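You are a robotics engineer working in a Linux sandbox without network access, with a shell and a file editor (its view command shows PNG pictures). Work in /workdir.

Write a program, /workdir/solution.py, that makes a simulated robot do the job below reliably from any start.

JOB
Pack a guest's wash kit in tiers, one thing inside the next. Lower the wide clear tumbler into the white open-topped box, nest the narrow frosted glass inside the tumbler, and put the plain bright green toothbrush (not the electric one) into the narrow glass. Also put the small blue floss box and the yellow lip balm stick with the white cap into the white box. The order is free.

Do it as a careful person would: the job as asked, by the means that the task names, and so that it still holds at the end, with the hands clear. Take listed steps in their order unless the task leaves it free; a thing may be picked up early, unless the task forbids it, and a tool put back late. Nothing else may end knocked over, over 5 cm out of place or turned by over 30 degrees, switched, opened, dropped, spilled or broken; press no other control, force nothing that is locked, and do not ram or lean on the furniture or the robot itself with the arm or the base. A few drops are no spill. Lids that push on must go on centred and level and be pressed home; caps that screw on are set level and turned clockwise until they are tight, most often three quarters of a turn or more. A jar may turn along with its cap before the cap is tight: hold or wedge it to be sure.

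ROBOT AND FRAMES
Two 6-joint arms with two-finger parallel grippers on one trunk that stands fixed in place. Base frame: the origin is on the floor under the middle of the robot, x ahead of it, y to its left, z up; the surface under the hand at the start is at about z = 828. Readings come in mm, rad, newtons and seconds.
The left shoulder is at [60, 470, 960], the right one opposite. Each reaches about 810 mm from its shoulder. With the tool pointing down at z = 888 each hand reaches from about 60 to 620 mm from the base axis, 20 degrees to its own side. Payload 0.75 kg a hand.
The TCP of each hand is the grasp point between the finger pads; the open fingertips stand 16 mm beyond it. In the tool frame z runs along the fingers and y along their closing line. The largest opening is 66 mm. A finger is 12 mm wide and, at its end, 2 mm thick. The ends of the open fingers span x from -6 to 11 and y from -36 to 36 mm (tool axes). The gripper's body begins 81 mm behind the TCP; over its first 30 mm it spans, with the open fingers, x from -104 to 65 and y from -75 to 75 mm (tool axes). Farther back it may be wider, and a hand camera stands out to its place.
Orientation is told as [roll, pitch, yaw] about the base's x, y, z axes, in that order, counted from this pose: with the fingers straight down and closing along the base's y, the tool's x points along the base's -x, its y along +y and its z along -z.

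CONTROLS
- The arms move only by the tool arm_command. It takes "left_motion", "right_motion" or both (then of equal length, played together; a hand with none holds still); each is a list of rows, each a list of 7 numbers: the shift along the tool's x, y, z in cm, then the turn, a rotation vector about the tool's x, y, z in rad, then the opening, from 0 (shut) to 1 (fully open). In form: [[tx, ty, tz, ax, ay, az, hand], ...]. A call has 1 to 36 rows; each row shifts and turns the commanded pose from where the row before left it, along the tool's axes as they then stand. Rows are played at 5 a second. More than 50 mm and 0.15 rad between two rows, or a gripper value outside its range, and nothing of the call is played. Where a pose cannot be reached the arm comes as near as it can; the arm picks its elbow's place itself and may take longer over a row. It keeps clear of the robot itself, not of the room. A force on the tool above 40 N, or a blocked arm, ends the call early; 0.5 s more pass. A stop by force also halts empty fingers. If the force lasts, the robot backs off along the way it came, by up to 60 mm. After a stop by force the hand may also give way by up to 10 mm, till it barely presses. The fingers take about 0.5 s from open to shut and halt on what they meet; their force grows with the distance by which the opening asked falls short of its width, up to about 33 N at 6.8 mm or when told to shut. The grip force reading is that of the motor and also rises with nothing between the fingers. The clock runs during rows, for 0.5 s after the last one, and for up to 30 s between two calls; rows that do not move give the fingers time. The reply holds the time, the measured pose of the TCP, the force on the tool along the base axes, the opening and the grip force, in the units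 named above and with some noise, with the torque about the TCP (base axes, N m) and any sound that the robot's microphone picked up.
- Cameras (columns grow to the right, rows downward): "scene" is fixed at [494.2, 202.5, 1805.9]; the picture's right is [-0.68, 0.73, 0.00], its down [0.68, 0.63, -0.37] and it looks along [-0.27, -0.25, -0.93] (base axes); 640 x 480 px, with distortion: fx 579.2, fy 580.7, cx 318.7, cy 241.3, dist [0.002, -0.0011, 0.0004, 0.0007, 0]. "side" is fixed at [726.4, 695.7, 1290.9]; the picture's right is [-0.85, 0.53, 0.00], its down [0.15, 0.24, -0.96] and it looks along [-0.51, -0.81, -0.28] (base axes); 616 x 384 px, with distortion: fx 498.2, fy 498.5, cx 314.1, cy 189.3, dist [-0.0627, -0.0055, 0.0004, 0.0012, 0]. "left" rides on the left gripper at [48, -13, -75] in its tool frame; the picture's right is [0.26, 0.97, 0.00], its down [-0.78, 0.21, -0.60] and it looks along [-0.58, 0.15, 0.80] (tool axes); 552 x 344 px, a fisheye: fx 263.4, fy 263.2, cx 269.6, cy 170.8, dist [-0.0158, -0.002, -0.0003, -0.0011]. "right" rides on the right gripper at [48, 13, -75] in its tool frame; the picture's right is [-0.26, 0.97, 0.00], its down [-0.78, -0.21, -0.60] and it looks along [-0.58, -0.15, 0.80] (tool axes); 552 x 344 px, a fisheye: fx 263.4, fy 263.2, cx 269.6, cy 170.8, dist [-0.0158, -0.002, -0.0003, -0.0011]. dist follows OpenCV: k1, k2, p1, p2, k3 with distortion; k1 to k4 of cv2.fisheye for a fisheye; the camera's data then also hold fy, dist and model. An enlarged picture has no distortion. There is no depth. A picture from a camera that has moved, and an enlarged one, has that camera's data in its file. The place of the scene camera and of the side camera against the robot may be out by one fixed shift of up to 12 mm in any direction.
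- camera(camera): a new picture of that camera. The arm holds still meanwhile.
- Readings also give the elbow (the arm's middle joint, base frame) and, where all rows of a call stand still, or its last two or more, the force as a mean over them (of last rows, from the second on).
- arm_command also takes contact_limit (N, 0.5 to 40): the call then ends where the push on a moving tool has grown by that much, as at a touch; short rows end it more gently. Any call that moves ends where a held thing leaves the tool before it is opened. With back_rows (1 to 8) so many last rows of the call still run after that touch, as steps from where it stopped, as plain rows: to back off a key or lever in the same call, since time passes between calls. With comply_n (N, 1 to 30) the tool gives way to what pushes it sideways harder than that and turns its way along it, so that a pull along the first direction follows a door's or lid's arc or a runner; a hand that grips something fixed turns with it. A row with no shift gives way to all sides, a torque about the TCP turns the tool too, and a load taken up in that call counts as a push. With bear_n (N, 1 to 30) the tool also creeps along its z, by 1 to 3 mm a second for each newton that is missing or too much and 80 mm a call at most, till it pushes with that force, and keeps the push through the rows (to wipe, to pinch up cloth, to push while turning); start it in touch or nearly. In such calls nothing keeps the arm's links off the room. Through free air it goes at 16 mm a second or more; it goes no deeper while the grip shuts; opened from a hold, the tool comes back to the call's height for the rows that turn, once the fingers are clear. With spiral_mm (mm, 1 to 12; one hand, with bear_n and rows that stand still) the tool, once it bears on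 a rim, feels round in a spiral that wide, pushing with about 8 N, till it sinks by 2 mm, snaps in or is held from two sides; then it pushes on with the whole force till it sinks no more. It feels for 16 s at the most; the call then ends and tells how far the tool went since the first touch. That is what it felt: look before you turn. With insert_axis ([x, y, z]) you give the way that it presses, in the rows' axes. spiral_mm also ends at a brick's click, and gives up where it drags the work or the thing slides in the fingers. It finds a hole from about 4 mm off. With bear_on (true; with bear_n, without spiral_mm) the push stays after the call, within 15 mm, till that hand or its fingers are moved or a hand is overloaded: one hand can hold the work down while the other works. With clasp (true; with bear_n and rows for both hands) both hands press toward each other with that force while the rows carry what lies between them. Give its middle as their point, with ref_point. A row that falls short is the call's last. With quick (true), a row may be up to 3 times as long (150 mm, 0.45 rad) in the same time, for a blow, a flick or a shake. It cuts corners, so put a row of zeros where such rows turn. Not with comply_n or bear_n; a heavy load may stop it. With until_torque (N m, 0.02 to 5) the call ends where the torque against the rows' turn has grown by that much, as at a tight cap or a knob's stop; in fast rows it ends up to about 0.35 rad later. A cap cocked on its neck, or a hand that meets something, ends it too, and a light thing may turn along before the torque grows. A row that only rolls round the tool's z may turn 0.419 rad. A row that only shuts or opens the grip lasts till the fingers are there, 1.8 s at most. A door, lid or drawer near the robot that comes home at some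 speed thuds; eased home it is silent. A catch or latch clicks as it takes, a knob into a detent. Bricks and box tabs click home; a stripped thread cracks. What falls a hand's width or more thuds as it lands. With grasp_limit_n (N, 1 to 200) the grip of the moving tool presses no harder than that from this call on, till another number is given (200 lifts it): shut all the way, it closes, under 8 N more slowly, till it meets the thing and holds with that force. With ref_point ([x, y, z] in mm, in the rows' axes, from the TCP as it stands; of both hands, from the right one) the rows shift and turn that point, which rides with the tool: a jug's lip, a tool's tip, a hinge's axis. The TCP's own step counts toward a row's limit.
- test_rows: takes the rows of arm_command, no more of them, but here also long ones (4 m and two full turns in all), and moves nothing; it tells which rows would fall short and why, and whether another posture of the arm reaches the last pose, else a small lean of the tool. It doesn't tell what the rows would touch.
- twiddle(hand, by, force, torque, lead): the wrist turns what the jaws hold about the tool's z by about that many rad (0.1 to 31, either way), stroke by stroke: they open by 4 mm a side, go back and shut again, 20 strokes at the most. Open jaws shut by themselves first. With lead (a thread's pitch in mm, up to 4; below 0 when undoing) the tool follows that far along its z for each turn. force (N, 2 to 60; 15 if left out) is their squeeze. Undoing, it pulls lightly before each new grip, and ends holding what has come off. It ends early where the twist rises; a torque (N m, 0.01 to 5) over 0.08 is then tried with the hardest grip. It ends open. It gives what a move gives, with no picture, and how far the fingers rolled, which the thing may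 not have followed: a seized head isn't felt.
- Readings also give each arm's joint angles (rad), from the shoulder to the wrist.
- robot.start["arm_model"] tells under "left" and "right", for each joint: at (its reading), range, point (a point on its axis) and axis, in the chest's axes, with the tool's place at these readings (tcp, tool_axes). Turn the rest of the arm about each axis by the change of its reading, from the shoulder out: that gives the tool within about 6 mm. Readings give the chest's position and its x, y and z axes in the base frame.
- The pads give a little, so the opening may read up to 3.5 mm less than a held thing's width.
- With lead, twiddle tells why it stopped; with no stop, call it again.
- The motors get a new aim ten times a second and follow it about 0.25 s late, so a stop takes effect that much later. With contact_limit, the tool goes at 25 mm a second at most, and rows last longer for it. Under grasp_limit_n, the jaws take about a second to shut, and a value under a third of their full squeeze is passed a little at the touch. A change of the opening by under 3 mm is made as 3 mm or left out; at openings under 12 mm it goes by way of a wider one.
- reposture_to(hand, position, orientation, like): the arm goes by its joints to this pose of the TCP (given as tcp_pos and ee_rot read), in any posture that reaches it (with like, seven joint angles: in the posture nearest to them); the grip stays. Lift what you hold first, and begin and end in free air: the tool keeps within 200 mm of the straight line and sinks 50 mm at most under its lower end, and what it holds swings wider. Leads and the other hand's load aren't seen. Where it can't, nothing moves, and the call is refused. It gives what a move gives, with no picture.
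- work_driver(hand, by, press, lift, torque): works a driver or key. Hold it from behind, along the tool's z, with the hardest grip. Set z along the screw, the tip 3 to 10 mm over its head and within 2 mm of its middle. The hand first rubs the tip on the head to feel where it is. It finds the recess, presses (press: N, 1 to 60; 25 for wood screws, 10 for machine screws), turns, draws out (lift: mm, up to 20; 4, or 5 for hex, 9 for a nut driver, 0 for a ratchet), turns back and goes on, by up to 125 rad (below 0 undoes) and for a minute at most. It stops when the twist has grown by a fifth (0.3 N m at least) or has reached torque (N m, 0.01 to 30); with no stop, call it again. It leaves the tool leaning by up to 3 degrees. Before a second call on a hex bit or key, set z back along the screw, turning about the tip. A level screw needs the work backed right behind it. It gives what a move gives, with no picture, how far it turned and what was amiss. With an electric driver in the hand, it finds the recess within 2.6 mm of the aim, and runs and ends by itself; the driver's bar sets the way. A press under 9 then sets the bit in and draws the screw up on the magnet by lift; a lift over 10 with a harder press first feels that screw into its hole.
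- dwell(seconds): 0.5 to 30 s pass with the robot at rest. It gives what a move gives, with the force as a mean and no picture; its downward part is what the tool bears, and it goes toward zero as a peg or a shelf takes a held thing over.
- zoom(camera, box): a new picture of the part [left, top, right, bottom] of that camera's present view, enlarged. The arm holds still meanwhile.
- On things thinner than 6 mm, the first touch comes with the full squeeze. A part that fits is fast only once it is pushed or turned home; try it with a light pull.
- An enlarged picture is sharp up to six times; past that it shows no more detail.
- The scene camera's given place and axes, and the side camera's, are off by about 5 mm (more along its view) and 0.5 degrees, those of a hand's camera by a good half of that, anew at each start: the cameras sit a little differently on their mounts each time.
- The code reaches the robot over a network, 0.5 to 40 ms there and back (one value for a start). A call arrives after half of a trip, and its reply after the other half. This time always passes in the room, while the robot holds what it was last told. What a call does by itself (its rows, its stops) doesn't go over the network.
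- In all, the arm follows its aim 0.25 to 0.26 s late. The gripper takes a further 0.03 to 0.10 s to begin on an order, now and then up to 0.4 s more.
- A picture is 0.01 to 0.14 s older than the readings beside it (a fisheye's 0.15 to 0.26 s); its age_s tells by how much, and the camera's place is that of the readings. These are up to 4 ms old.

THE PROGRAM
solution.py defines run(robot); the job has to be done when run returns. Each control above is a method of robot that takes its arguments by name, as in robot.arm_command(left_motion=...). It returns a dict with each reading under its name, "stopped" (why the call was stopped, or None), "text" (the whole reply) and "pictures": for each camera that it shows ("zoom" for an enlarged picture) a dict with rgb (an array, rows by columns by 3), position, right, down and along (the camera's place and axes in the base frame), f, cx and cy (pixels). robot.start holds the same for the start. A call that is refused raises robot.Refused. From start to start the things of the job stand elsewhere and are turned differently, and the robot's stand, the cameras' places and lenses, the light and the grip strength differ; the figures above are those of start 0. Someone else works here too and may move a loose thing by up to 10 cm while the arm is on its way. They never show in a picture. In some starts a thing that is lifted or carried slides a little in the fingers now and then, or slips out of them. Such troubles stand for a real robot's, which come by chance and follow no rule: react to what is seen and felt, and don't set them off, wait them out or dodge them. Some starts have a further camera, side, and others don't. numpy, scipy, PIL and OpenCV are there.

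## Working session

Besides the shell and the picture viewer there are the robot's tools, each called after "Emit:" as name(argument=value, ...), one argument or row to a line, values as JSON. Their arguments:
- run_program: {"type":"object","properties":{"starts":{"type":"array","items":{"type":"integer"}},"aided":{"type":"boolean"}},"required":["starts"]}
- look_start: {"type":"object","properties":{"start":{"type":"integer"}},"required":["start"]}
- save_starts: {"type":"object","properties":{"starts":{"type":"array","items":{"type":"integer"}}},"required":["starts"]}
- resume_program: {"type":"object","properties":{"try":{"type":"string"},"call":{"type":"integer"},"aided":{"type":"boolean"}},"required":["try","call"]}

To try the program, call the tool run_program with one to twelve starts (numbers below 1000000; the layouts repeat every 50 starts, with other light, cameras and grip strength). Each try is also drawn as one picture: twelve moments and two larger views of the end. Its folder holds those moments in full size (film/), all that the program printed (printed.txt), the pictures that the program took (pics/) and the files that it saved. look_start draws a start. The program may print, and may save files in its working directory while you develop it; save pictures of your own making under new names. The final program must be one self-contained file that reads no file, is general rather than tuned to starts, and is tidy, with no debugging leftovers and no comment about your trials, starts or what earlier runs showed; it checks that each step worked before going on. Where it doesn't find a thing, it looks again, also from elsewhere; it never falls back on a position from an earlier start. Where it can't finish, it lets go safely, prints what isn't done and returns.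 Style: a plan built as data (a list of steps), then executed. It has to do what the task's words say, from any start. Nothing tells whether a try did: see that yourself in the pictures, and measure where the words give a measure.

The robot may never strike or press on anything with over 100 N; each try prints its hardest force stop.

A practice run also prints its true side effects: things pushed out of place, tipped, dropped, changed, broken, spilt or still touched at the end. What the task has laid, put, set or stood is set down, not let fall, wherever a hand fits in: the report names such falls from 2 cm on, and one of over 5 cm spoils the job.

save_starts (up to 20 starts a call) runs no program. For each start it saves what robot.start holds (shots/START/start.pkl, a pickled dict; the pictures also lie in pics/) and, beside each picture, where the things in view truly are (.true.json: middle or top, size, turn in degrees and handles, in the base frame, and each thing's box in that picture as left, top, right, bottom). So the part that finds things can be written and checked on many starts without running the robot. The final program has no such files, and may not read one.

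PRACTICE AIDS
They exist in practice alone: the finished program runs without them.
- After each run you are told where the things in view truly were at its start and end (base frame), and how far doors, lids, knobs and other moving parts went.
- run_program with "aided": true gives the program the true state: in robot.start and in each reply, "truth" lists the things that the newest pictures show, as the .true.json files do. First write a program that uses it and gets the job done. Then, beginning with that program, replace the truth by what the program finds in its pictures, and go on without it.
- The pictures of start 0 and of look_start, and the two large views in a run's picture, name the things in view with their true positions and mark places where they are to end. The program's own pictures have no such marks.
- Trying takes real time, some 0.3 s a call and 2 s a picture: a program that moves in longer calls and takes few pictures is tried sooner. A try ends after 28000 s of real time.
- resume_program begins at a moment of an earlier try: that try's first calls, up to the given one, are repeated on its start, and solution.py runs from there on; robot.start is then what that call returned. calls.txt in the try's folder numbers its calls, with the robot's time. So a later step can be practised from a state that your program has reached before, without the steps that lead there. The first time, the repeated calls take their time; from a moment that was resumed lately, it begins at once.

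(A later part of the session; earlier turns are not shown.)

```bash
cd /workdir; ls; wc -l src/*.py; cat src/p1_geometry.py
```

```text
build
common.py
dev.py
e1.py
e2.py
e3.py
e4.py
fit2.py
fit3.py
mont.py
pics
pnp.py
runs
shots
solution.py
src
start0
t1.py
t2.py
t3.py
t4.py
t5.py
t6.py
t7.py
tab.py
tipfit.py
v
xlib.py
xv.py
  137 src/p1_geometry.py
  138 src/p2_things.py
  171 src/p3_vision.py
  191 src/p4_belief.py
  134 src/p5_room.py
  771 total
"""Pack a wash kit: floss, lip balm and tumbler into the box, glass into the tumbler, brush into the glass.

Things are found by fitting their outlines to the pictures. The same fits calibrate the scene camera and
both arms. Grips and paths are chosen against a model of the hand. Lengths are in mm, angles in rad.
"""
import functools
import itertools
from dataclasses import dataclass, field

import cv2
import numpy as np
from scipy.spatial.transform import Rotation

X, Y, Z = range(3)
DEG = np.pi / 180
COUNTER = 828.0
HANDS = ("left", "right")


class Trouble(Exception):
    """A step did not work as planned."""


# ---------------------------------------------------------------- poses (4 x 4, may be stacked)

def shift(x=0.0, y=0.0, z=0.0):
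    x, y, z = np.broadcast_arrays(x, y, z)
    T = np.zeros(x.shape + (4, 4)) + np.eye(4)
    T[..., 0, 3], T[..., 1, 3], T[..., 2, 3] = x, y, z
    return T


def spin(axis, angle):
    angle = np.asarray(angle, float)
    T = np.zeros(angle.shape + (4, 4)) + np.eye(4)
    i, j = (axis + 1) % 3, (axis + 2) % 3
    T[..., i, i] = T[..., j, j] = np.cos(angle)
    T[..., j, i], T[..., i, j] = np.sin(angle), -np.sin(angle)
    return T


def nudge(step):
    """The pose for a shift and a rotation vector."""
    step = np.asarray(step, float)
    T = shift(step[..., 0], step[..., 1], step[..., 2])
    T[..., :3, :3] = Rotation.from_rotvec(step[..., 3:].reshape(-1, 3)).as_matrix().reshape(T.shape[:-2] + (3, 3))
    return T


def step_of(T):
    """The shift and the rotation vector of a pose."""
    turn = Rotation.from_matrix(T[..., :3, :3].reshape(-1, 3, 3)).as_rotvec().reshape(T.shape[:-2] + (3,))
    return np.concatenate([T[..., :3, 3], turn], -1)


def invert(T):
    out = np.zeros_like(T)
    out[..., :3, :3] = np.swapaxes(T[..., :3, :3], -1, -2)
    out[..., :3, 3] = -np.einsum("...ij,...j->...i", out[..., :3, :3], T[..., :3, 3])
    out[..., 3, 3] = 1
    return out


def apply(T, points):
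    return points @ np.swapaxes(T[..., :3, :3], -1, -2) + T[..., None, :3, 3]


def flat(place):
    """The pose for (x, y, yaw)."""
    place = np.asarray(place, float)
    return shift(place[..., 0], place[..., 1]) @ spin(Z, place[..., 2])


def place_of(T):
    return np.stack([T[..., 0, 3], T[..., 1, 3], np.arctan2(T[..., 1, 0], T[..., 0, 0])], -1)


def blend(A, B, share):
    """Poses on the straight way from A to B."""
    return A @ nudge(np.multiply.outer(share, step_of(invert(A) @ B)))


def pointing(yaw, lean=0.0):
    """The tool pointing down, turned by yaw, with its fingers leant toward where the hand camera looks."""
    return spin(Z, yaw) @ spin(Y, np.pi - np.asarray(lean, float))


def unit(v):
    return v / (np.linalg.norm(v, axis=-1, keepdims=True) + 1e-12)


def wrap(angle):
    return (angle + np.pi) % (2 * np.pi) - np.pi


def combos(*axes):
    """All combinations of the values, as one array for each axis."""
    return [a.ravel() for a in np.meshgrid(*[np.asarray(a, float) for a in axes], indexing="ij")]


class Kinematics:
    """Joints: azimuth, upper arm from the vertical, elbow bend, forearm roll, wrist pitch, wrist roll."""

    LOW = np.array([-2.0, -0.9, 0.42, -1.7, 0.3, -2.85])
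    HIGH = np.array([2.0, 1.33, 2.4, 1.7, 2.08, 2.85])

    def __init__(self, model, chest):
        points = np.array(model["point"])
        self.shoulder = points[1] + chest
        self.upper = np.linalg.norm(points[3] - points[1])
        self.fore = np.linalg.norm(points[5] - points[3])
        self.hand = np.linalg.norm(model["tcp"] - points[5])

    def forward(self, q):
        az, up, bend, twist, pitch, roll = np.moveaxis(q, -1, 0)
        return (shift(*self.shoulder) @ spin(Z, az) @ spin(Y, up) @ shift(z=self.upper) @ spin(Y, bend)
                @ shift(z=self.fore) @ spin(Z, twist) @ spin(Y, pitch) @ spin(Z, roll) @ shift(z=self.hand))

    def inverse(self, T):
        d = T[..., :3, 3] - self.hand * T[..., :3, 2] - self.shoulder
        az = np.arctan2(d[..., 1], d[..., 0])
        cosine = ((d ** 2).sum(-1) - self.upper ** 2 - self.fore ** 2) / (2 * self.upper * self.fore)
        bend = np.arccos(np.clip(cosine, -1, 1))
        up = (np.arctan2(np.hypot(d[..., 0], d[..., 1]), d[..., 2])
              - np.arctan2(self.fore * np.sin(bend), self.upper + self.fore * np.cos(bend)))
        M = spin(Y, -up - bend) @ spin(Z, -az) @ T
        return np.stack([az, up, bend, np.arctan2(M[..., 1, 2], M[..., 0, 2]), np.arccos(np.clip(M[..., 2, 2], -1, 1)),
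                         np.arctan2(M[..., 2, 1], -M[..., 2, 0])], -1)

    def slack(self, q):
        """How far the joints are from their working limits; below 0 the pose is out of reach."""
        return np.minimum(q - self.LOW, self.HIGH - q).min(-1)

    def lever(self, q):
        """How far the wrist stands out from the shoulder and from the elbow, in metres."""
        fore = self.fore * np.sin(q[..., 1] + q[..., 2])
        return (self.upper * np.sin(q[..., 1]) + fore) / 1000, fore / 1000
```

```bash
cd /workdir; cat src/p2_things.py; cat src/p3_vision.py
```

```text
# ---------------------------------------------------------------- the things and their outlines

WHITE, BLUE, GREEN, YELLOW, BLACK, LIP, FROST, DARK_RING, PALE_RING = range(9)
FINGERTIP = 15.3


def strokes(point, tangent, out, cue, limit=-1.0, rounding=0.0):
    """Outline samples. Each shows where the silhouette's normal lies within `limit` (a cosine) of `out`."""
    rows = np.ones((len(point), 13))
    rows[:, 0:3], rows[:, 3:6], rows[:, 6:9] = point, unit(np.array(tangent, float)), unit(np.array(out, float))
    rows[:, 9:12] = limit, rounding, cue
    return rows


def faint(*parts):
    """Samples that help a fit but often do not show."""
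    rows = np.vstack(parts)
    rows[:, 12] = 0.5
    return rows


def spaced(a, b, step):
    count = max(1, int(round(np.linalg.norm(np.subtract(b, a)) / step)))
    return np.add(a, np.multiply.outer((np.arange(count) + 0.5) / count, np.subtract(b, a)))


def circle(radius, step):
    angle = spaced(0, 2 * np.pi, step / radius)
    return np.stack([np.cos(angle), np.sin(angle), 0 * angle], 1)


def ring(radius, z, cue, step, facing=0):
    """A circle that always shows, or the edge of a cylinder's end that faces up (1) or down (-1)."""
    out = circle(radius, step)
    return strokes(out * radius + [0, 0, z], np.cross([0, 0, 1], out), out + [0, 0, facing], cue, 0.707 if facing else -1)


def flanks(radii, heights, cue, step):
    axis = spaced([0, 0, heights[0]], [0, 0, heights[1]], step)
    rows = np.vstack([strokes(axis, [0, 0, 1], [side, 0.01 * side, 0], cue) for side in (-1, 1)])
    rows[:, 10] = np.interp(rows[:, Z], heights, radii)
    return rows


def cuboid(half_x, half_y, low, high):
    return np.stack(np.meshgrid([-half_x, half_x], [-half_y, half_y], [low, high], indexing="ij"), -1)


def block(corners, cue, step, rounding=0.0):
    """The edges of a solid with 2 x 2 x 2 corners."""
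    middle, rows = corners.mean((0, 1, 2)), []
    for axis, i, j in itertools.product(range(3), (0, 1), (0, 1)):
        c = np.moveaxis(corners, axis, 0)
        a, b = c[:, i, j]
        normals = [unit(np.cross(b - a, other - a)) for other in (c[0, 1 - i, j], c[0, i, 1 - j])]
        first, second = [n * np.sign(n @ (a - middle)) for n in normals]
        rows.append(strokes(spaced(a, b, step), b - a, first + second, cue, first @ unit(first + second), rounding))
    return np.vstack(rows)


def box_outline():
    c = cuboid(71.0, 46.0, 0.0, 125.0)[:, :, 1].reshape(4, 3)[[0, 1, 3, 2, 0]]
    lip = [strokes(spaced(a, b, 12), b - a, -(a + b) * [1, 1, 0], LIP) for a, b in zip(c, c[1:])]
    return np.vstack([block(cuboid(72.5, 47.5, 2.5, 122.5), WHITE, 8, 2.5), faint(*lip)])


def brush_outline():
    head = block(cuboid(10.5, 4.0, 158.0, 184.0) + [6.0, 0, 0], GREEN, 5)
    return np.vstack([flanks((5.1, 3.85), (2, 154), GREEN, 8), ring(5, 0, GREEN, 4, -1),
                      head[(head[:, Z] > 159) | (head[:, X] > 6)]])


def glass_outline():
    return np.vstack([ring(24.8, 105, FROST, 3.5, 1), ring(23.4, 105, PALE_RING, 3.5, -1),
                      faint(ring(19.2, 6, FROST, 7), flanks((21.0, 24.0), (10, 100), FROST, 10))])


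def balm_outline():
    return np.vstack([ring(8.6, 65.7, WHITE, 2.5, 1), flanks((9, 9), (41, 64), WHITE, 4), ring(9, 40, WHITE, 3, -1),
                      flanks((8.9, 8.9), (2, 34), YELLOW, 7), ring(8.5, 0, YELLOW, 5, -1)])


def finger_outline(opening):
    rows = []
    for side in (-1, 1):
        corners = np.array([[[(x + back * dx, side * (opening / 2 + y + back * dy), FINGERTIP - back) for back in (0, 36)]
                             for y, dy in ((-0.08, 0.093), (1.63, 0.434))] for x, dx in ((-1.4, -0.347), (8.4, 0.199))])
        edges = block(corners, BLACK, 1.5)
        rows.append(edges[edges[:, Z] > FINGERTIP - 30])
    return np.vstack(rows)


@dataclass(frozen=True)
class Kind:
    """A thing in its own frame: the origin is in the middle of its foot and z runs up it."""
    title: str
    half: tuple          # half its length and width
    height: float
    outline: np.ndarray
    rests: tuple         # (pose on a surface, period of its yaw, colour at its middle or None) for each way it may rest
    grain: float         # how finely it is searched for
    wall: float = 0.0
    floor: float = 0.0
    taper: float = 0.0   # how much narrower its foot is, on each side

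    @property
    def round(self):
        return self.half[0] == self.half[1]

    @property
    def middle(self):
        return shift(z=self.height / 2)

    @property
    def radius(self):
        return float(np.linalg.norm([*self.half, self.height / 2]))


def lying(height, thickness, roll=0.0):
    return shift(-height / 2, 0, thickness / 2) @ spin(Y, np.pi / 2) @ spin(Z, roll)


UPRIGHT = np.eye(4)
KINDS = {
    "box": Kind("white box", (75, 50), 125, box_outline(), ((UPRIGHT, np.pi, None),), 12, wall=4, floor=5),
    "tumbler": Kind("tumbler", (40, 40), 92, ring(38.5, 91.5, DARK_RING, 4), ((UPRIGHT, 0, None),), 3,
                    wall=3, floor=12, taper=3),
    "glass": Kind("narrow glass", (25, 25), 105, glass_outline(), ((UPRIGHT, 0, None),), 2.5, wall=3, floor=6, taper=3),
    "floss": Kind("floss box", (22.5, 9), 50, block(cuboid(21.6, 8.1, 0.8, 49.2), BLUE, 4, 0.8),
                  ((UPRIGHT, np.pi, BLUE), (lying(50, 18, np.pi / 2), np.pi, BLUE), (lying(50, 45), np.pi, BLUE)), 4),
    "balm": Kind("lip balm", (9, 9), 66, balm_outline(), ((UPRIGHT, 0, None), (lying(66, 17.5), 2 * np.pi, YELLOW)), 3.5),
    "brush": Kind("toothbrush", (5, 5), 184, brush_outline(),
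                  tuple((lying(184, 10, roll), 2 * np.pi, GREEN) for roll in (np.pi / 2, -np.pi / 2)), 4),
}
BOX_INSIDE = np.array([71.0, 46.0])
HOLDERS = {"tumbler": "box", "floss": "box", "balm": "box", "glass": "tumbler", "brush": "glass"}


# ---------------------------------------------------------------- pictures

def lookup(image, u, v):
    count, width = u.size, 1024
    padded = [np.resize(np.asarray(a, np.float32).ravel(), (count // width + 1, width)) for a in (u, v)]
    values = cv2.remap(image, *padded, cv2.INTER_LINEAR, borderMode=cv2.BORDER_REPLICATE)
    return values.reshape((-1,) + image.shape[2:])[:count].reshape(u.shape + image.shape[2:])


@dataclass
class Trace:
    """The outline samples that face the camera, for one or many poses of a thing."""
    owner: np.ndarray    # the pose that each belongs to
    point: np.ndarray    # in the thing's frame
    normal: np.ndarray
    cue: np.ndarray
    trust: np.ndarray
    grain: np.ndarray    # mm for one step across the outline
    pixel: np.ndarray
    across: np.ndarray   # pixels for one such step
    clear: np.ndarray    # in the picture and not hidden


class View:
    """One picture, its lens, and how much each pixel looks like each cue."""

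    def __init__(self, camera, picture):
        self.camera, self.lens = camera, picture
        left, _, right = np.linalg.svd(np.array([picture["right"], picture["down"], picture["along"]], float).T)
        self.read = shift(*picture["position"])
        self.read[:3, :3] = left @ right
        self.rgb = cv2.GaussianBlur(np.asarray(picture["rgb"], np.float32), (0, 0), 0.7)
        self.height, self.width = self.rgb.shape[:2]
        r, g, b = np.moveaxis(self.rgb, 2, 0)
        top = self.rgb.max(2)
        warmth = (r - b) / (r + b + 12)
        hue = (g - b) / np.maximum(r - b, 8)
        shade = np.log(top + 15)
        colours = [np.minimum((0.27 - np.abs(warmth)) / 0.15, (top - 70) / 40) - np.abs(2 * g - r - b) / (top + 12),
                   (b - g - 2) / (b + 15) / 0.2, (g - np.maximum(r, b)) / (g + 15) / 0.2,
                   np.minimum((hue - 0.55) / 0.15, (warmth - 0.2) / 0.15), (60 - top) / 25]
        self.cues = np.vstack([np.clip(c, 0, 1) for c in colours] + [shade / 0.12, -warmth / 0.04, -shade / 0.3, -warmth / 0.05])
        self.black = cv2.morphologyEx(((top < 40) & (b < r + 12)).astype(np.float32), cv2.MORPH_OPEN, np.ones((7, 7)))
        self.wood = ((warmth > 0.14) & (hue > 0.22) & (hue < 0.62) & (top > 45)).astype(np.float32)

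    def project(self, points):
        """Pixels of points in the camera's frame."""
        x, y, z = np.moveaxis(points, -1, 0)
        k = self.lens.get("dist")
        if self.lens.get("model") == "fisheye":
            r = np.hypot(x, y) + 1e-6
            angle = np.arctan2(r, z)
            a = np.minimum(angle * angle, 2.5)
            scale = angle * (1 + a * (k[0] + a * (k[1] + a * (k[2] + a * k[3])))) / r
            x, y = x * scale, y * scale
        else:
            x, y = x / np.maximum(z, 1), y / np.maximum(z, 1)
            if k is not None:
                a = np.minimum(x * x + y * y, 1.0)
                scale = 1 + a * (k[0] + a * (k[1] + a * k[4]))
                x, y = (x * scale + 2 * k[2] * x * y + k[3] * (a + 2 * x * x),
                        y * scale + 2 * k[3] * x * y + k[2] * (a + 2 * y * y))
        return np.stack([self.lens["cx"] + self.lens["f"] * x, self.lens["cy"] + self.lens.get("fy", self.lens["f"]) * y], -1)

    def shows(self, pixel, border=3):
        return ((pixel > border) & (pixel < np.array([self.width, self.height]) - 1 - border)).all(-1)

    def cue_at(self, cue, pixel):
        return lookup(self.cues, pixel[..., 0], np.clip(pixel[..., 1], 0, self.height - 1) + cue * self.height)

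    def trace(self, outline, poses, box=None):
        """Outline of a thing at these poses in the camera's frame; `box` is the pose of a box that may hide it."""
        outline, poses = outline.astype(np.float32), poses.astype(np.float32)
        eyes = invert(poses)[:, :3, 3]
        point, tangent, out = outline[:, 0:3], outline[:, 3:6], outline[:, 6:9]
        lever = np.cross(out, tangent)
        facing = (lever * point).sum(1) - eyes @ lever.T
        along = (tangent * point).sum(1) - eyes @ tangent.T
        aside = (point ** 2).sum(1) - 2 * eyes @ point.T + (eyes ** 2).sum(1)[:, None] - along ** 2
        owner, i = np.nonzero(np.abs(facing) > outline[:, 9] * np.sqrt(np.maximum(aside, 0)))
        ray = point[i] - eyes[owner]
        normal = unit(np.cross(tangent[i], ray)) * np.sign(facing[owner, i])[:, None]
        point, cue = point[i] + normal * outline[i, 10:11], outline[i, 11].astype(int)
        grain = np.maximum(0.7, np.linalg.norm(ray, axis=1) / np.float32(self.lens["f"]))
        turn = poses[owner, :3, :3]
        seen = np.einsum("nij,nj->ni", turn, point) + poses[owner, :3, 3]
        pixel = self.project(seen)
        across = self.project(seen + np.einsum("nij,nj->ni", turn, normal) * grain[:, None]) - pixel
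        clear = self.shows(pixel) & ((lookup(self.black, *(pixel - 1.5 * across).T) < 0.1) | (cue == BLACK))
        if box is not None:
            clear &= ~behind_walls(invert(box), seen)
        return Trace(owner, point, normal, cue, outline[i, 12], grain, pixel, across, clear)

    def match(self, outline, poses, slack, box=None):
        """The share of the outline that the picture bears out at each pose, to within `slack` steps."""
        shares = []
        for part in np.array_split(poses, len(poses) * len(outline) // 200000 + 1):
            t = self.trace(outline, part, box)
            outer, inner, middle, beyond, outside = (self.cue_at(t.cue, t.pixel + t.across * (slack * s))
                                                     for s in (-1, -0.4, 0, 0.4, 1))
            core = np.maximum(inner, middle)
            contrast = np.where(t.cue >= DARK_RING, np.maximum(core, beyond) - np.maximum(outer, outside),
                                np.maximum(core, outer) - outside)
            votes = np.where(t.clear, np.clip(contrast, 0, 1), 0.15)
            shares.append(np.bincount(t.owner, votes * t.trust, len(part)) / (np.bincount(t.owner, t.trust, len(part)) + 1))
        return np.concatenate(shares)

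    def edges(self, t, reach):
        """How many steps outward of each traced sample its edge lies, and whether one was found."""
        steps = np.arange(-reach - 3, reach + 3.1, 0.5)
        pixels = t.pixel[:, None] + t.across[:, None] * steps[:, None]
        cue, rgb = self.cue_at(t.cue[:, None], pixels), lookup(self.rgb, pixels[..., 0], pixels[..., 1])
        ridge = (cue[:, 4:-8] + cue[:, 5:-7] + cue[:, 6:-6] + cue[:, 7:-5] + cue[:, 8:-4]) / 5
        ridge = ridge - np.maximum(cue[:, :-12], cue[:, 12:])
        step = np.clip(np.maximum(cue[:, 2:-10], cue[:, 4:-8]) - cue[:, 10:-2], 0, 1)
        slope = np.linalg.norm(rgb[:, 7:-5] - rgb[:, 5:-7], axis=2)
        is_ring = t.cue[:, None] >= DARK_RING
        strength = np.where(is_ring, ridge, step)
        response = np.where(is_ring, ridge, slope * (step > 0.3))
        rows, best = np.arange(len(cue)), response.argmax(1)
        peak = np.clip(best, 1, response.shape[1] - 2)
        before, at, after = (np.where(is_ring, ridge, slope)[rows, peak + k] for k in (-1, 0, 1))
        offset = steps[6:-6][peak] + np.clip(0.25 * (before - after) / np.minimum(before - 2 * at + after, -1e-6), -0.3, 0.3)
        return offset, t.clear & (best == peak) & (strength[rows, peak] > 0.3)


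def behind_walls(to_box, points):
    """Which of these points, given in a camera's frame, the box's walls hide from it."""
    eye, ray = to_box[:3, 3], points @ to_box[:3, :3].T
    hidden = np.zeros(len(points), bool)
    for axis, side in itertools.product((X, Y), (-1, 1)):
        share = (side * (BOX_INSIDE[axis] + 2) - eye[axis]) / (ray[:, axis] + 1e-9)
        hit = eye + share[:, None] * ray
        hidden |= ((share > 0) & (share < 1) & (np.abs(hit[:, 1 - axis]) < BOX_INSIDE[1 - axis] + 5)
                   & (hit[:, Z] < KINDS["box"].height + 3))
    return hidden


def scan(view, eye, kind, low, high, level, box=None):
    """Likely poses of a thing that rests at this level between two corners, as (share matched, pose), best first."""
    to_camera, found = invert(eye), []
    spots = np.stack(combos(*[np.arange(a, b + 0.1, kind.grain) for a, b in zip(low, high)], [level]), 1)
    for rest, period, colour in kind.rests:
        pixel = view.project(apply(to_camera, spots + (rest @ kind.middle)[:3, 3]))
        keep = view.shows(pixel, -20) if colour is None else view.shows(pixel) & (view.cue_at(colour, pixel) > 0.5)
        if not keep.any():
            continue
        turn = kind.grain / kind.radius * 1.3
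        yaws = spaced(0, period, turn)
        index, yaw = combos(np.flatnonzero(keep), yaws)
        places = np.column_stack([spots[index.astype(int), :2], yaw])
        grain = max(0.7, np.linalg.norm(spots[keep].mean(0) - eye[:3, 3]) / view.lens["f"])

        def shares(at, slack, outline):
            return view.match(outline, to_camera @ shift(z=level) @ flat(at) @ rest, max(2.5, slack / grain), box)

        coarse = shares(places, kind.grain, kind.outline[::3])
        for _ in range(4):
            if coarse.max() < 0.2:
                break
            place = places[coarse.argmax()]
            coarse[np.linalg.norm(places[:, :2] - place[:2], axis=1) < 4 * kind.grain] = 0
            for scale in (1, 0.4):
                steps = np.linspace(-scale, scale, 5)
                near = place + np.stack(combos(steps * kind.grain, steps * kind.grain, steps * turn if period else [0]), 1)
                fine = shares(near, kind.grain * scale / 2, kind.outline)
                place = near[fine > fine.max() - 0.02].mean(0)
            found.append((fine.max(), shift(z=level) @ flat(place) @ rest))
    return sorted(found, key=lambda item: -item[0])
```

```bash
cd /workdir; cat src/p4_belief.py; cat src/p5_room.py
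```

```text
# ---------------------------------------------------------------- where everything truly is

def reading(reply, hand):
    T = shift(*reply[hand + "_tcp_pos"])
    T[:3, :3] = Rotation.from_euler("xyz", reply[hand + "_ee_rot"]).as_matrix()
    return T @ spin(Y, np.pi)


def spread(mm, degrees):
    return np.concatenate([np.broadcast_to(mm, 3), np.broadcast_to(degrees, 3) * DEG])


@dataclass
class Anchor:
    """A thing lies at pivot @ (its error) @ rest, in the frame of the hand that holds it or of the base."""
    hand: str
    pivot: np.ndarray
    rest: np.ndarray


@dataclass
class Sighting:
    clear: float     # share of the outline that is not hidden
    support: float   # share of that which the picture bears out
    count: int

    @property
    def seen(self):
        return self.clear > 0.25 and self.support > 0.55 and self.count >= 14

    @property
    def absent(self):
        return self.clear > 0.55 and self.support < 0.4


class Belief:
    """One Gaussian over the errors of the cameras, the arms' readings and the things' poses."""

    def __init__(self, start):
        keys = (["scene", "shake"] + [(hand, part) for hand in HANDS for part in ("joints", "base", "mount")]
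                + list(KINDS) + [(name, "warp") for name in KINDS])
        self.slot = {key: slice(6 * i, 6 * i + 6) for i, key in enumerate(keys)}
        self.mean, self.cov = np.zeros(6 * len(keys)), np.zeros((6 * len(keys),) * 2)
        self.anchors, self.opening, self.read, self.mount = {}, {}, {}, {}
        self.random = np.random.default_rng(0)
        self.arms = {hand: Kinematics(start["arm_model"][hand], np.array(start["chest position"])) for hand in HANDS}
        self.note(start)
        self.reset("scene", spread((7, 7, 10), 0.5))
        for hand in HANDS:
            self.reset((hand, "joints"), np.array([1.0, 0.8, 0.8, 2.8, 2.2, 3.2]) * DEG)
            self.reset((hand, "base"), spread(5, 0.4))
            self.reset((hand, "mount"), spread(3.5, 0.3))

    def note(self, reply):
        for hand in HANDS:
            self.read[hand], self.opening[hand] = reading(reply, hand), reply[hand + "_gripper_width"]

    def reset(self, key, sigma):
        part = self.slot[key]
        self.mean[part] = self.cov[part] = self.cov[:, part] = 0
        self.loosen(key, sigma)

    def loosen(self, key, sigma):
        self.cov[self.slot[key], self.slot[key]] += np.diag(np.square(sigma))

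    def tool(self, hand, read=None, x=None):
        """The true pose of a hand that reads so."""
        x, arm = self.mean if x is None else x, self.arms[hand]
        joints = arm.inverse(self.read[hand] if read is None else read) + x[..., self.slot[hand, "joints"]]
        return self.base(hand, x) @ arm.forward(joints)

    def base(self, hand, x):
        shoulder = self.arms[hand].shoulder
        return shift(*shoulder) @ nudge(x[..., self.slot[hand, "base"]]) @ shift(*-shoulder)

    def joints(self, hand, pose):
        """What the joints read when the hand is truly at this pose."""
        return self.arms[hand].inverse(invert(self.base(hand, self.mean)) @ pose) - self.mean[self.slot[hand, "joints"]]

    def eye(self, view, x=None):
        x = self.mean if x is None else x
        if view.camera == "scene":
            T = view.read @ nudge(x[..., self.slot["scene"]])
        else:
            mount = self.mount[view.camera]
            T = self.tool(view.camera, view.read @ invert(mount), x) @ mount @ nudge(x[..., self.slot[view.camera, "mount"]])
        return T @ nudge(x[..., self.slot["shake"]])

    def pose(self, name, x=None):
        x, anchor = self.mean if x is None else x, self.anchors[name]
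        T = anchor.pivot @ nudge(x[..., self.slot[name]]) @ anchor.rest
        return self.tool(anchor.hand, x=x) @ T if anchor.hand else T

    def put(self, name, pose, sigma):
        pivot = shift(*(pose @ KINDS[name].middle)[:3, 3])
        self.anchors[name] = Anchor(None, pivot, invert(pivot) @ pose)
        self.reset(name, sigma)

    def hold(self, name, hand, grip, sigma):
        self.anchors[name] = Anchor(hand, np.eye(4), grip)
        self.reset(name, sigma)

    def take(self, camera, picture):
        """Make a view of a new picture."""
        view = View(camera, picture)
        self.reset("shake", spread(0.01, 0.005) if camera == "scene" else spread(0.5, 0.12))
        if camera != "scene":
            self.mount.setdefault(camera, invert(self.read[camera]) @ view.read)
            self.read[camera] = view.read @ invert(self.mount[camera])
        return view

    def walls(self, view, name):
        """The box's pose in the camera's frame, where it may hide this thing."""
        if name in HOLDERS and "box" in self.anchors:
            return invert(self.eye(view)) @ self.pose("box")
        return None

    def relative(self, view, names, x):
        to_camera = invert(self.eye(view, x))
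        return [to_camera @ (self.tool(view.camera, x=x) if name == "fingers" else
                             self.pose(name, x) @ nudge(x[..., self.slot[name, "warp"]])) for name in names]

    def linearise(self, view, names, root, z):
        """Each thing's pose before the camera, and how it moves with the whitened errors z."""
        x = self.mean + root @ z + 1e-3 * np.vstack([np.zeros(len(root)), root.T])
        return [(T[0], step_of(invert(T[0]) @ T[1:]).T / 1e-3) for T in self.relative(view, names, x)]

    def hunt(self, view, names, outlines, root):
        """Search the errors that move the outlines most, for the best coarse match."""
        z = np.zeros(root.shape[1])
        parts = self.linearise(view, names, root, z)
        traces = [view.trace(outline, T[None]) for outline, (T, _) in zip(outlines, parts)]
        moves = np.vstack([(leverage(t) @ H)[view.shows(t.pixel, -40)] for t, (_, H) in zip(traces, parts)] + [z])
        _, sizes, ways = np.linalg.svd(moves / np.sqrt(len(moves)), full_matrices=False)
        if sizes[0] < 1.0:
            return z
        ways = ways[:7][sizes[:7] > 0.25]
        centre, cov, slack = np.zeros(len(ways)), np.eye(len(ways)) * 1.5, min(8.0, sizes[0])
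        walls = [self.walls(view, name) for name in names]
        for _ in range(2 + int(np.log2(sizes[0]))):
            tries = self.random.multivariate_normal(centre, cov, 1200)
            score = -0.5 * (tries ** 2).sum(1)
            for outline, (T, H), t, box in zip(outlines, parts, traces, walls):
                weight = np.clip(0.7 * t.clear.sum(), 30, 80)
                score += weight * view.match(outline[::2], T @ nudge(tries @ ways @ H.T), max(2.5, slack), box)
            best = tries[np.argsort(-score)[:30]]
            centre, cov, slack = best[:6].mean(0), np.atleast_2d(np.cov(best.T)) * 1.3, slack * 0.65
        return centre @ ways

    def fit(self, view, names, hunt=True):
        """Fit these things' outlines to a view and learn from those that it bears out."""
        outlines = [finger_outline(self.opening[view.camera]) if name == "fingers" else KINDS[name].outline for name in names]
        for name in set(names) & set(KINDS):
            self.reset((name, "warp"), spread(0.35, 0.15))
        values, vectors = np.linalg.eigh(self.cov)
        root = (vectors * np.sqrt(np.abs(values)))[:, values > 1e-11]
        root = np.hstack([np.zeros((len(root), len(names))), root])    # each outline may also look swollen or shrunk
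        z = self.hunt(view, names, outlines, root) if hunt else np.zeros(root.shape[1])
        walls, sightings = [self.walls(view, name) for name in names], {}
        for stage, reach in enumerate((4, 3, 2, 2, 2)):
            rows, offsets = [], []
            for i, (name, (T, H)) in enumerate(zip(names, self.linearise(view, names, root, z))):
                t = view.trace(outlines[i], T[None], walls[i])
                offset, found = view.edges(t, reach)
                main = t.trust == 1
                count = int((found & main & (np.abs(offset) < 1.2)).sum())
                clear = (t.clear & main).sum()
                sightings[name] = Sighting(clear / max(main.sum(), 1), count / max(clear, 1), count)
                found &= stage < 4 or sightings[name].seen
                slopes = leverage(t) @ H
                slopes[:, i] = 0.4
                rows.append((slopes * t.trust[:, None])[found])
                offsets.append(((offset - 0.4 * z[i]) * t.trust)[found])
            J, offset, change = np.vstack(rows), np.concatenate(offsets), np.zeros(len(z))
            for _ in range(4):
                weight = 1 / (1 + ((offset - J @ change) / (0.3 * reach)) ** 2) / 0.8 ** 2
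                information = np.eye(len(z)) + J.T @ (J * weight[:, None])
                change = np.linalg.solve(information, J.T @ (weight * offset) - z)
            z = z + change
        if z @ z > 45:
            return {name: Sighting(s.clear, 0.0, 0) for name, s in sightings.items()}
        self.mean = self.mean + root @ z
        self.cov = root @ np.linalg.solve(information, root.T)
        return sightings


def leverage(t):
    """Steps across the outline for each small shift and turn of the thing."""
    return np.hstack([t.normal, np.cross(t.point, t.normal)]) / t.grain[:, None]


# ---------------------------------------------------------------- clearances

def beyond(*excesses):
    """The distance from a corner of a solid, given how far a point lies outside each of its faces."""
    worst = functools.reduce(np.maximum, excesses)
    return np.where(worst > 0, np.sqrt(sum(np.maximum(e, 0) ** 2 for e in excesses)), worst)


class Body:
    """A thing as points along its edges and as a distance function."""

    def __init__(self, kind):
        self.kind, h = kind, kind.height
        if kind.round:
            r = kind.half[0]
            levels = [(r, h), (r - kind.wall, h), (r - kind.taper, 0)] + [(r, z) for z in np.arange(8, h, 8) if not kind.wall]
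            points = [circle(radius, 6) * radius + [0, 0, z] for radius, z in levels]
        else:
            points = [block(cuboid(*kind.half, 0, h), 0, 7)[:, :3], cuboid(*kind.half, 0, h).reshape(-1, 3)]
            inner = block(cuboid(*np.subtract(kind.half, kind.wall), 0, h), 0, 6)[:, :3]
            points.append(inner[inner[:, Z] == h])
        self.points = np.vstack(points).astype(np.float32)
        self.centre, self.radius = np.array([0, 0, h / 2]), kind.radius
        self.sunk = np.zeros(len(self.points))

    def distance(self, points):
        x, y, z = np.moveaxis(points, -1, 0)
        k = self.kind
        if k.round:
            side = np.sqrt(x * x + y * y) - k.half[0] + k.taper * np.clip(1 - z / k.height, 0, 1)
        else:
            side = beyond(np.abs(x) - k.half[0], np.abs(y) - k.half[1])
        outside = beyond(side, np.maximum(z - k.height, -z))
        if not k.wall:
            return outside
        inside = np.minimum(beyond(-side - k.wall, z - k.height), z - k.floor)
        return np.where(side < -k.wall, inside, outside)


class HandBody:
    """The same for a hand. Its parts are given by x, y and how far they lie behind the fingertips."""

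    BACK = (0, 40, 58, 64, 72, 76, 89)
    X_LOW = (-2, -15.5, -24, -27, -27, -19, -19)
    X_HIGH = (8.5, 17, 24.5, 27, 27, 19, 19)
    THICK = (1.6, 19, 25.5, 25.5, 25.5, 25.5, 25.5)
    PARTS = ((-19, 19, 75, 89, 114), (-33, 33, 50, 110, 116), (41, 65, 21, 85, 135), (-117, -63, 25, 113, 156),
             (-63, 41, 25, 116, 156), (-35, 35, 35, 156, 250))

    def __init__(self, opening):
        self.half_opening = opening / 2
        back = np.array([0, 7, 14, 22, 30, 40, 50, 58, 64, 72, 80])
        points = [np.stack([np.interp(back, self.BACK, xs), side * (opening / 2 + ys), FINGERTIP - back], 1)
                  for xs in (self.X_LOW, self.X_HIGH) for side in (-1, 1)
                  for ys in (0.09 * back, np.interp(back, self.BACK, self.THICK))]
        for x0, x1, y, s0, s1 in self.PARTS:
            corners = cuboid((x1 - x0) / 2, y, FINGERTIP - s0, FINGERTIP - s1) + [(x0 + x1) / 2, 0, 0]
            points += [corners.reshape(-1, 3), block(corners, 0, 45)[:, :3]]
        self.points = np.vstack(points).astype(np.float32)
        self.centre, self.radius = np.array([-15, 0, -105]), 140
        self.sunk = np.where(self.points[:, Z] > 0, 8.0, 0.0)    # the fingertips may come close to the counter

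    def distance(self, points):
        x, y, back = points[..., X], np.abs(points[..., Y]), FINGERTIP - points[..., Z]
        low, high, thick = (np.interp(back, self.BACK, v).astype(np.float32) for v in (self.X_LOW, self.X_HIGH, self.THICK))
        out = y - self.half_opening
        gap = beyond(0.94 * np.maximum(low - x, x - high), np.maximum(0.09 * back - out, 0.92 * (out - thick)),
                     np.maximum(-back, back - 89))
        for x0, x1, half, s0, s1 in self.PARTS:
            gap = np.minimum(gap, beyond(np.maximum(x0 - x, x - x1), y - half, np.maximum(s0 - back, back - s1)))
        return gap


BODIES = {name: Body(kind) for name, kind in KINDS.items()}
hand_body = functools.lru_cache(None)(HandBody)


class Counter:
    """Where the counter has been seen bare. Anything else behind its front edge counts as clutter."""

    CORNER, CELL, SHAPE, CLUTTER = np.array([150.0, -600.0]), 5.0, (150, 260), 112.0

    def __init__(self):
        index = np.stack(np.meshgrid(*map(np.arange, self.SHAPE), indexing="ij"), -1)
        self.cells = np.dstack([self.CORNER + self.CELL * index, np.full(self.SHAPE, COUNTER)])
        self.bare = np.zeros(self.SHAPE, np.uint8)
        self.room = self.apart = np.zeros(self.SHAPE, np.float32)

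    def add(self, view, eye, things):
        """Note the bare wood in a view; what these things hide is taken to be bare as well."""
        wood, to_camera = view.wood.copy(), invert(eye)
        for name, pose in things.items():
            hull = cv2.convexHull(np.round(view.project(apply(to_camera @ pose, BODIES[name].points))).astype(np.int32))
            if name != "brush":
                cv2.fillConvexPoly(wood, hull, 1.0)
                cv2.polylines(wood, [hull], True, 1.0, 5)
        points = apply(to_camera, self.cells)
        pixel = view.project(points)
        steep = np.linalg.norm(points, axis=-1) < 1.7 * (eye[Z, 3] - COUNTER)
        bare = (view.shows(pixel) & steep & (lookup(wood, pixel[..., 0], pixel[..., 1]) > 0.7)).astype(np.uint8)
        self.bare |= cv2.morphologyEx(cv2.morphologyEx(bare, cv2.MORPH_CLOSE, np.ones((4, 4)), anchor=(1, 1)),
                                      cv2.MORPH_OPEN, np.ones((3, 3)))
        self.bare = cv2.morphologyEx(self.bare, cv2.MORPH_CLOSE, np.ones((5, 5)))
        front = int(np.median(self.bare.argmax(0)[self.bare.sum(0) > 25])) if (self.bare.sum(0) > 25).any() else 0
        self.bare[:front] = 0
        open_air = self.bare.copy()
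        open_air[:front + 4] = 1
        self.room, self.apart = (self.CELL * (cv2.distanceTransform(m, cv2.DIST_L2, 5) - 0.5) for m in (self.bare, open_air))

    def at(self, table, points):
        index = (points[..., :2] - self.CORNER) / self.CELL
        return lookup(table, index[..., 1], index[..., 0])

    def gap(self, points, sunk):
        above = points[..., Z] - COUNTER
        return np.minimum(above + sunk, np.maximum(self.at(self.apart, points), above - self.CLUTTER))


def clearance(body, poses, things, counter=None):
    """The least gap between a body at each pose and the (name, pose) things and the counter, up to 40."""
    shape, poses = poses.shape[:-2], poses.reshape(-1, 4, 4)
    gaps, centres = np.full(len(poses), 40.0), poses[:, :3, :3] @ body.centre + poses[:, :3, 3]
    for name, pose in things:
        other = BODIES[name]
        near = np.flatnonzero(other.distance(apply(invert(pose), centres)) < body.radius + 40)
        for part in np.array_split(near, len(near) // 150 + 1):
            relative = (invert(pose) @ poses[part]).astype(np.float32)
            gaps[part] = np.minimum.reduce([gaps[part], other.distance(apply(relative, body.points)).min(-1),
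                                            body.distance(apply(invert(relative), other.points)).min(-1)])
    if counter is not None and len(poses):
        gaps = np.minimum(gaps, counter.gap(apply(poses, body.points), body.sunk).min(-1))
    return gaps.reshape(shape)
```

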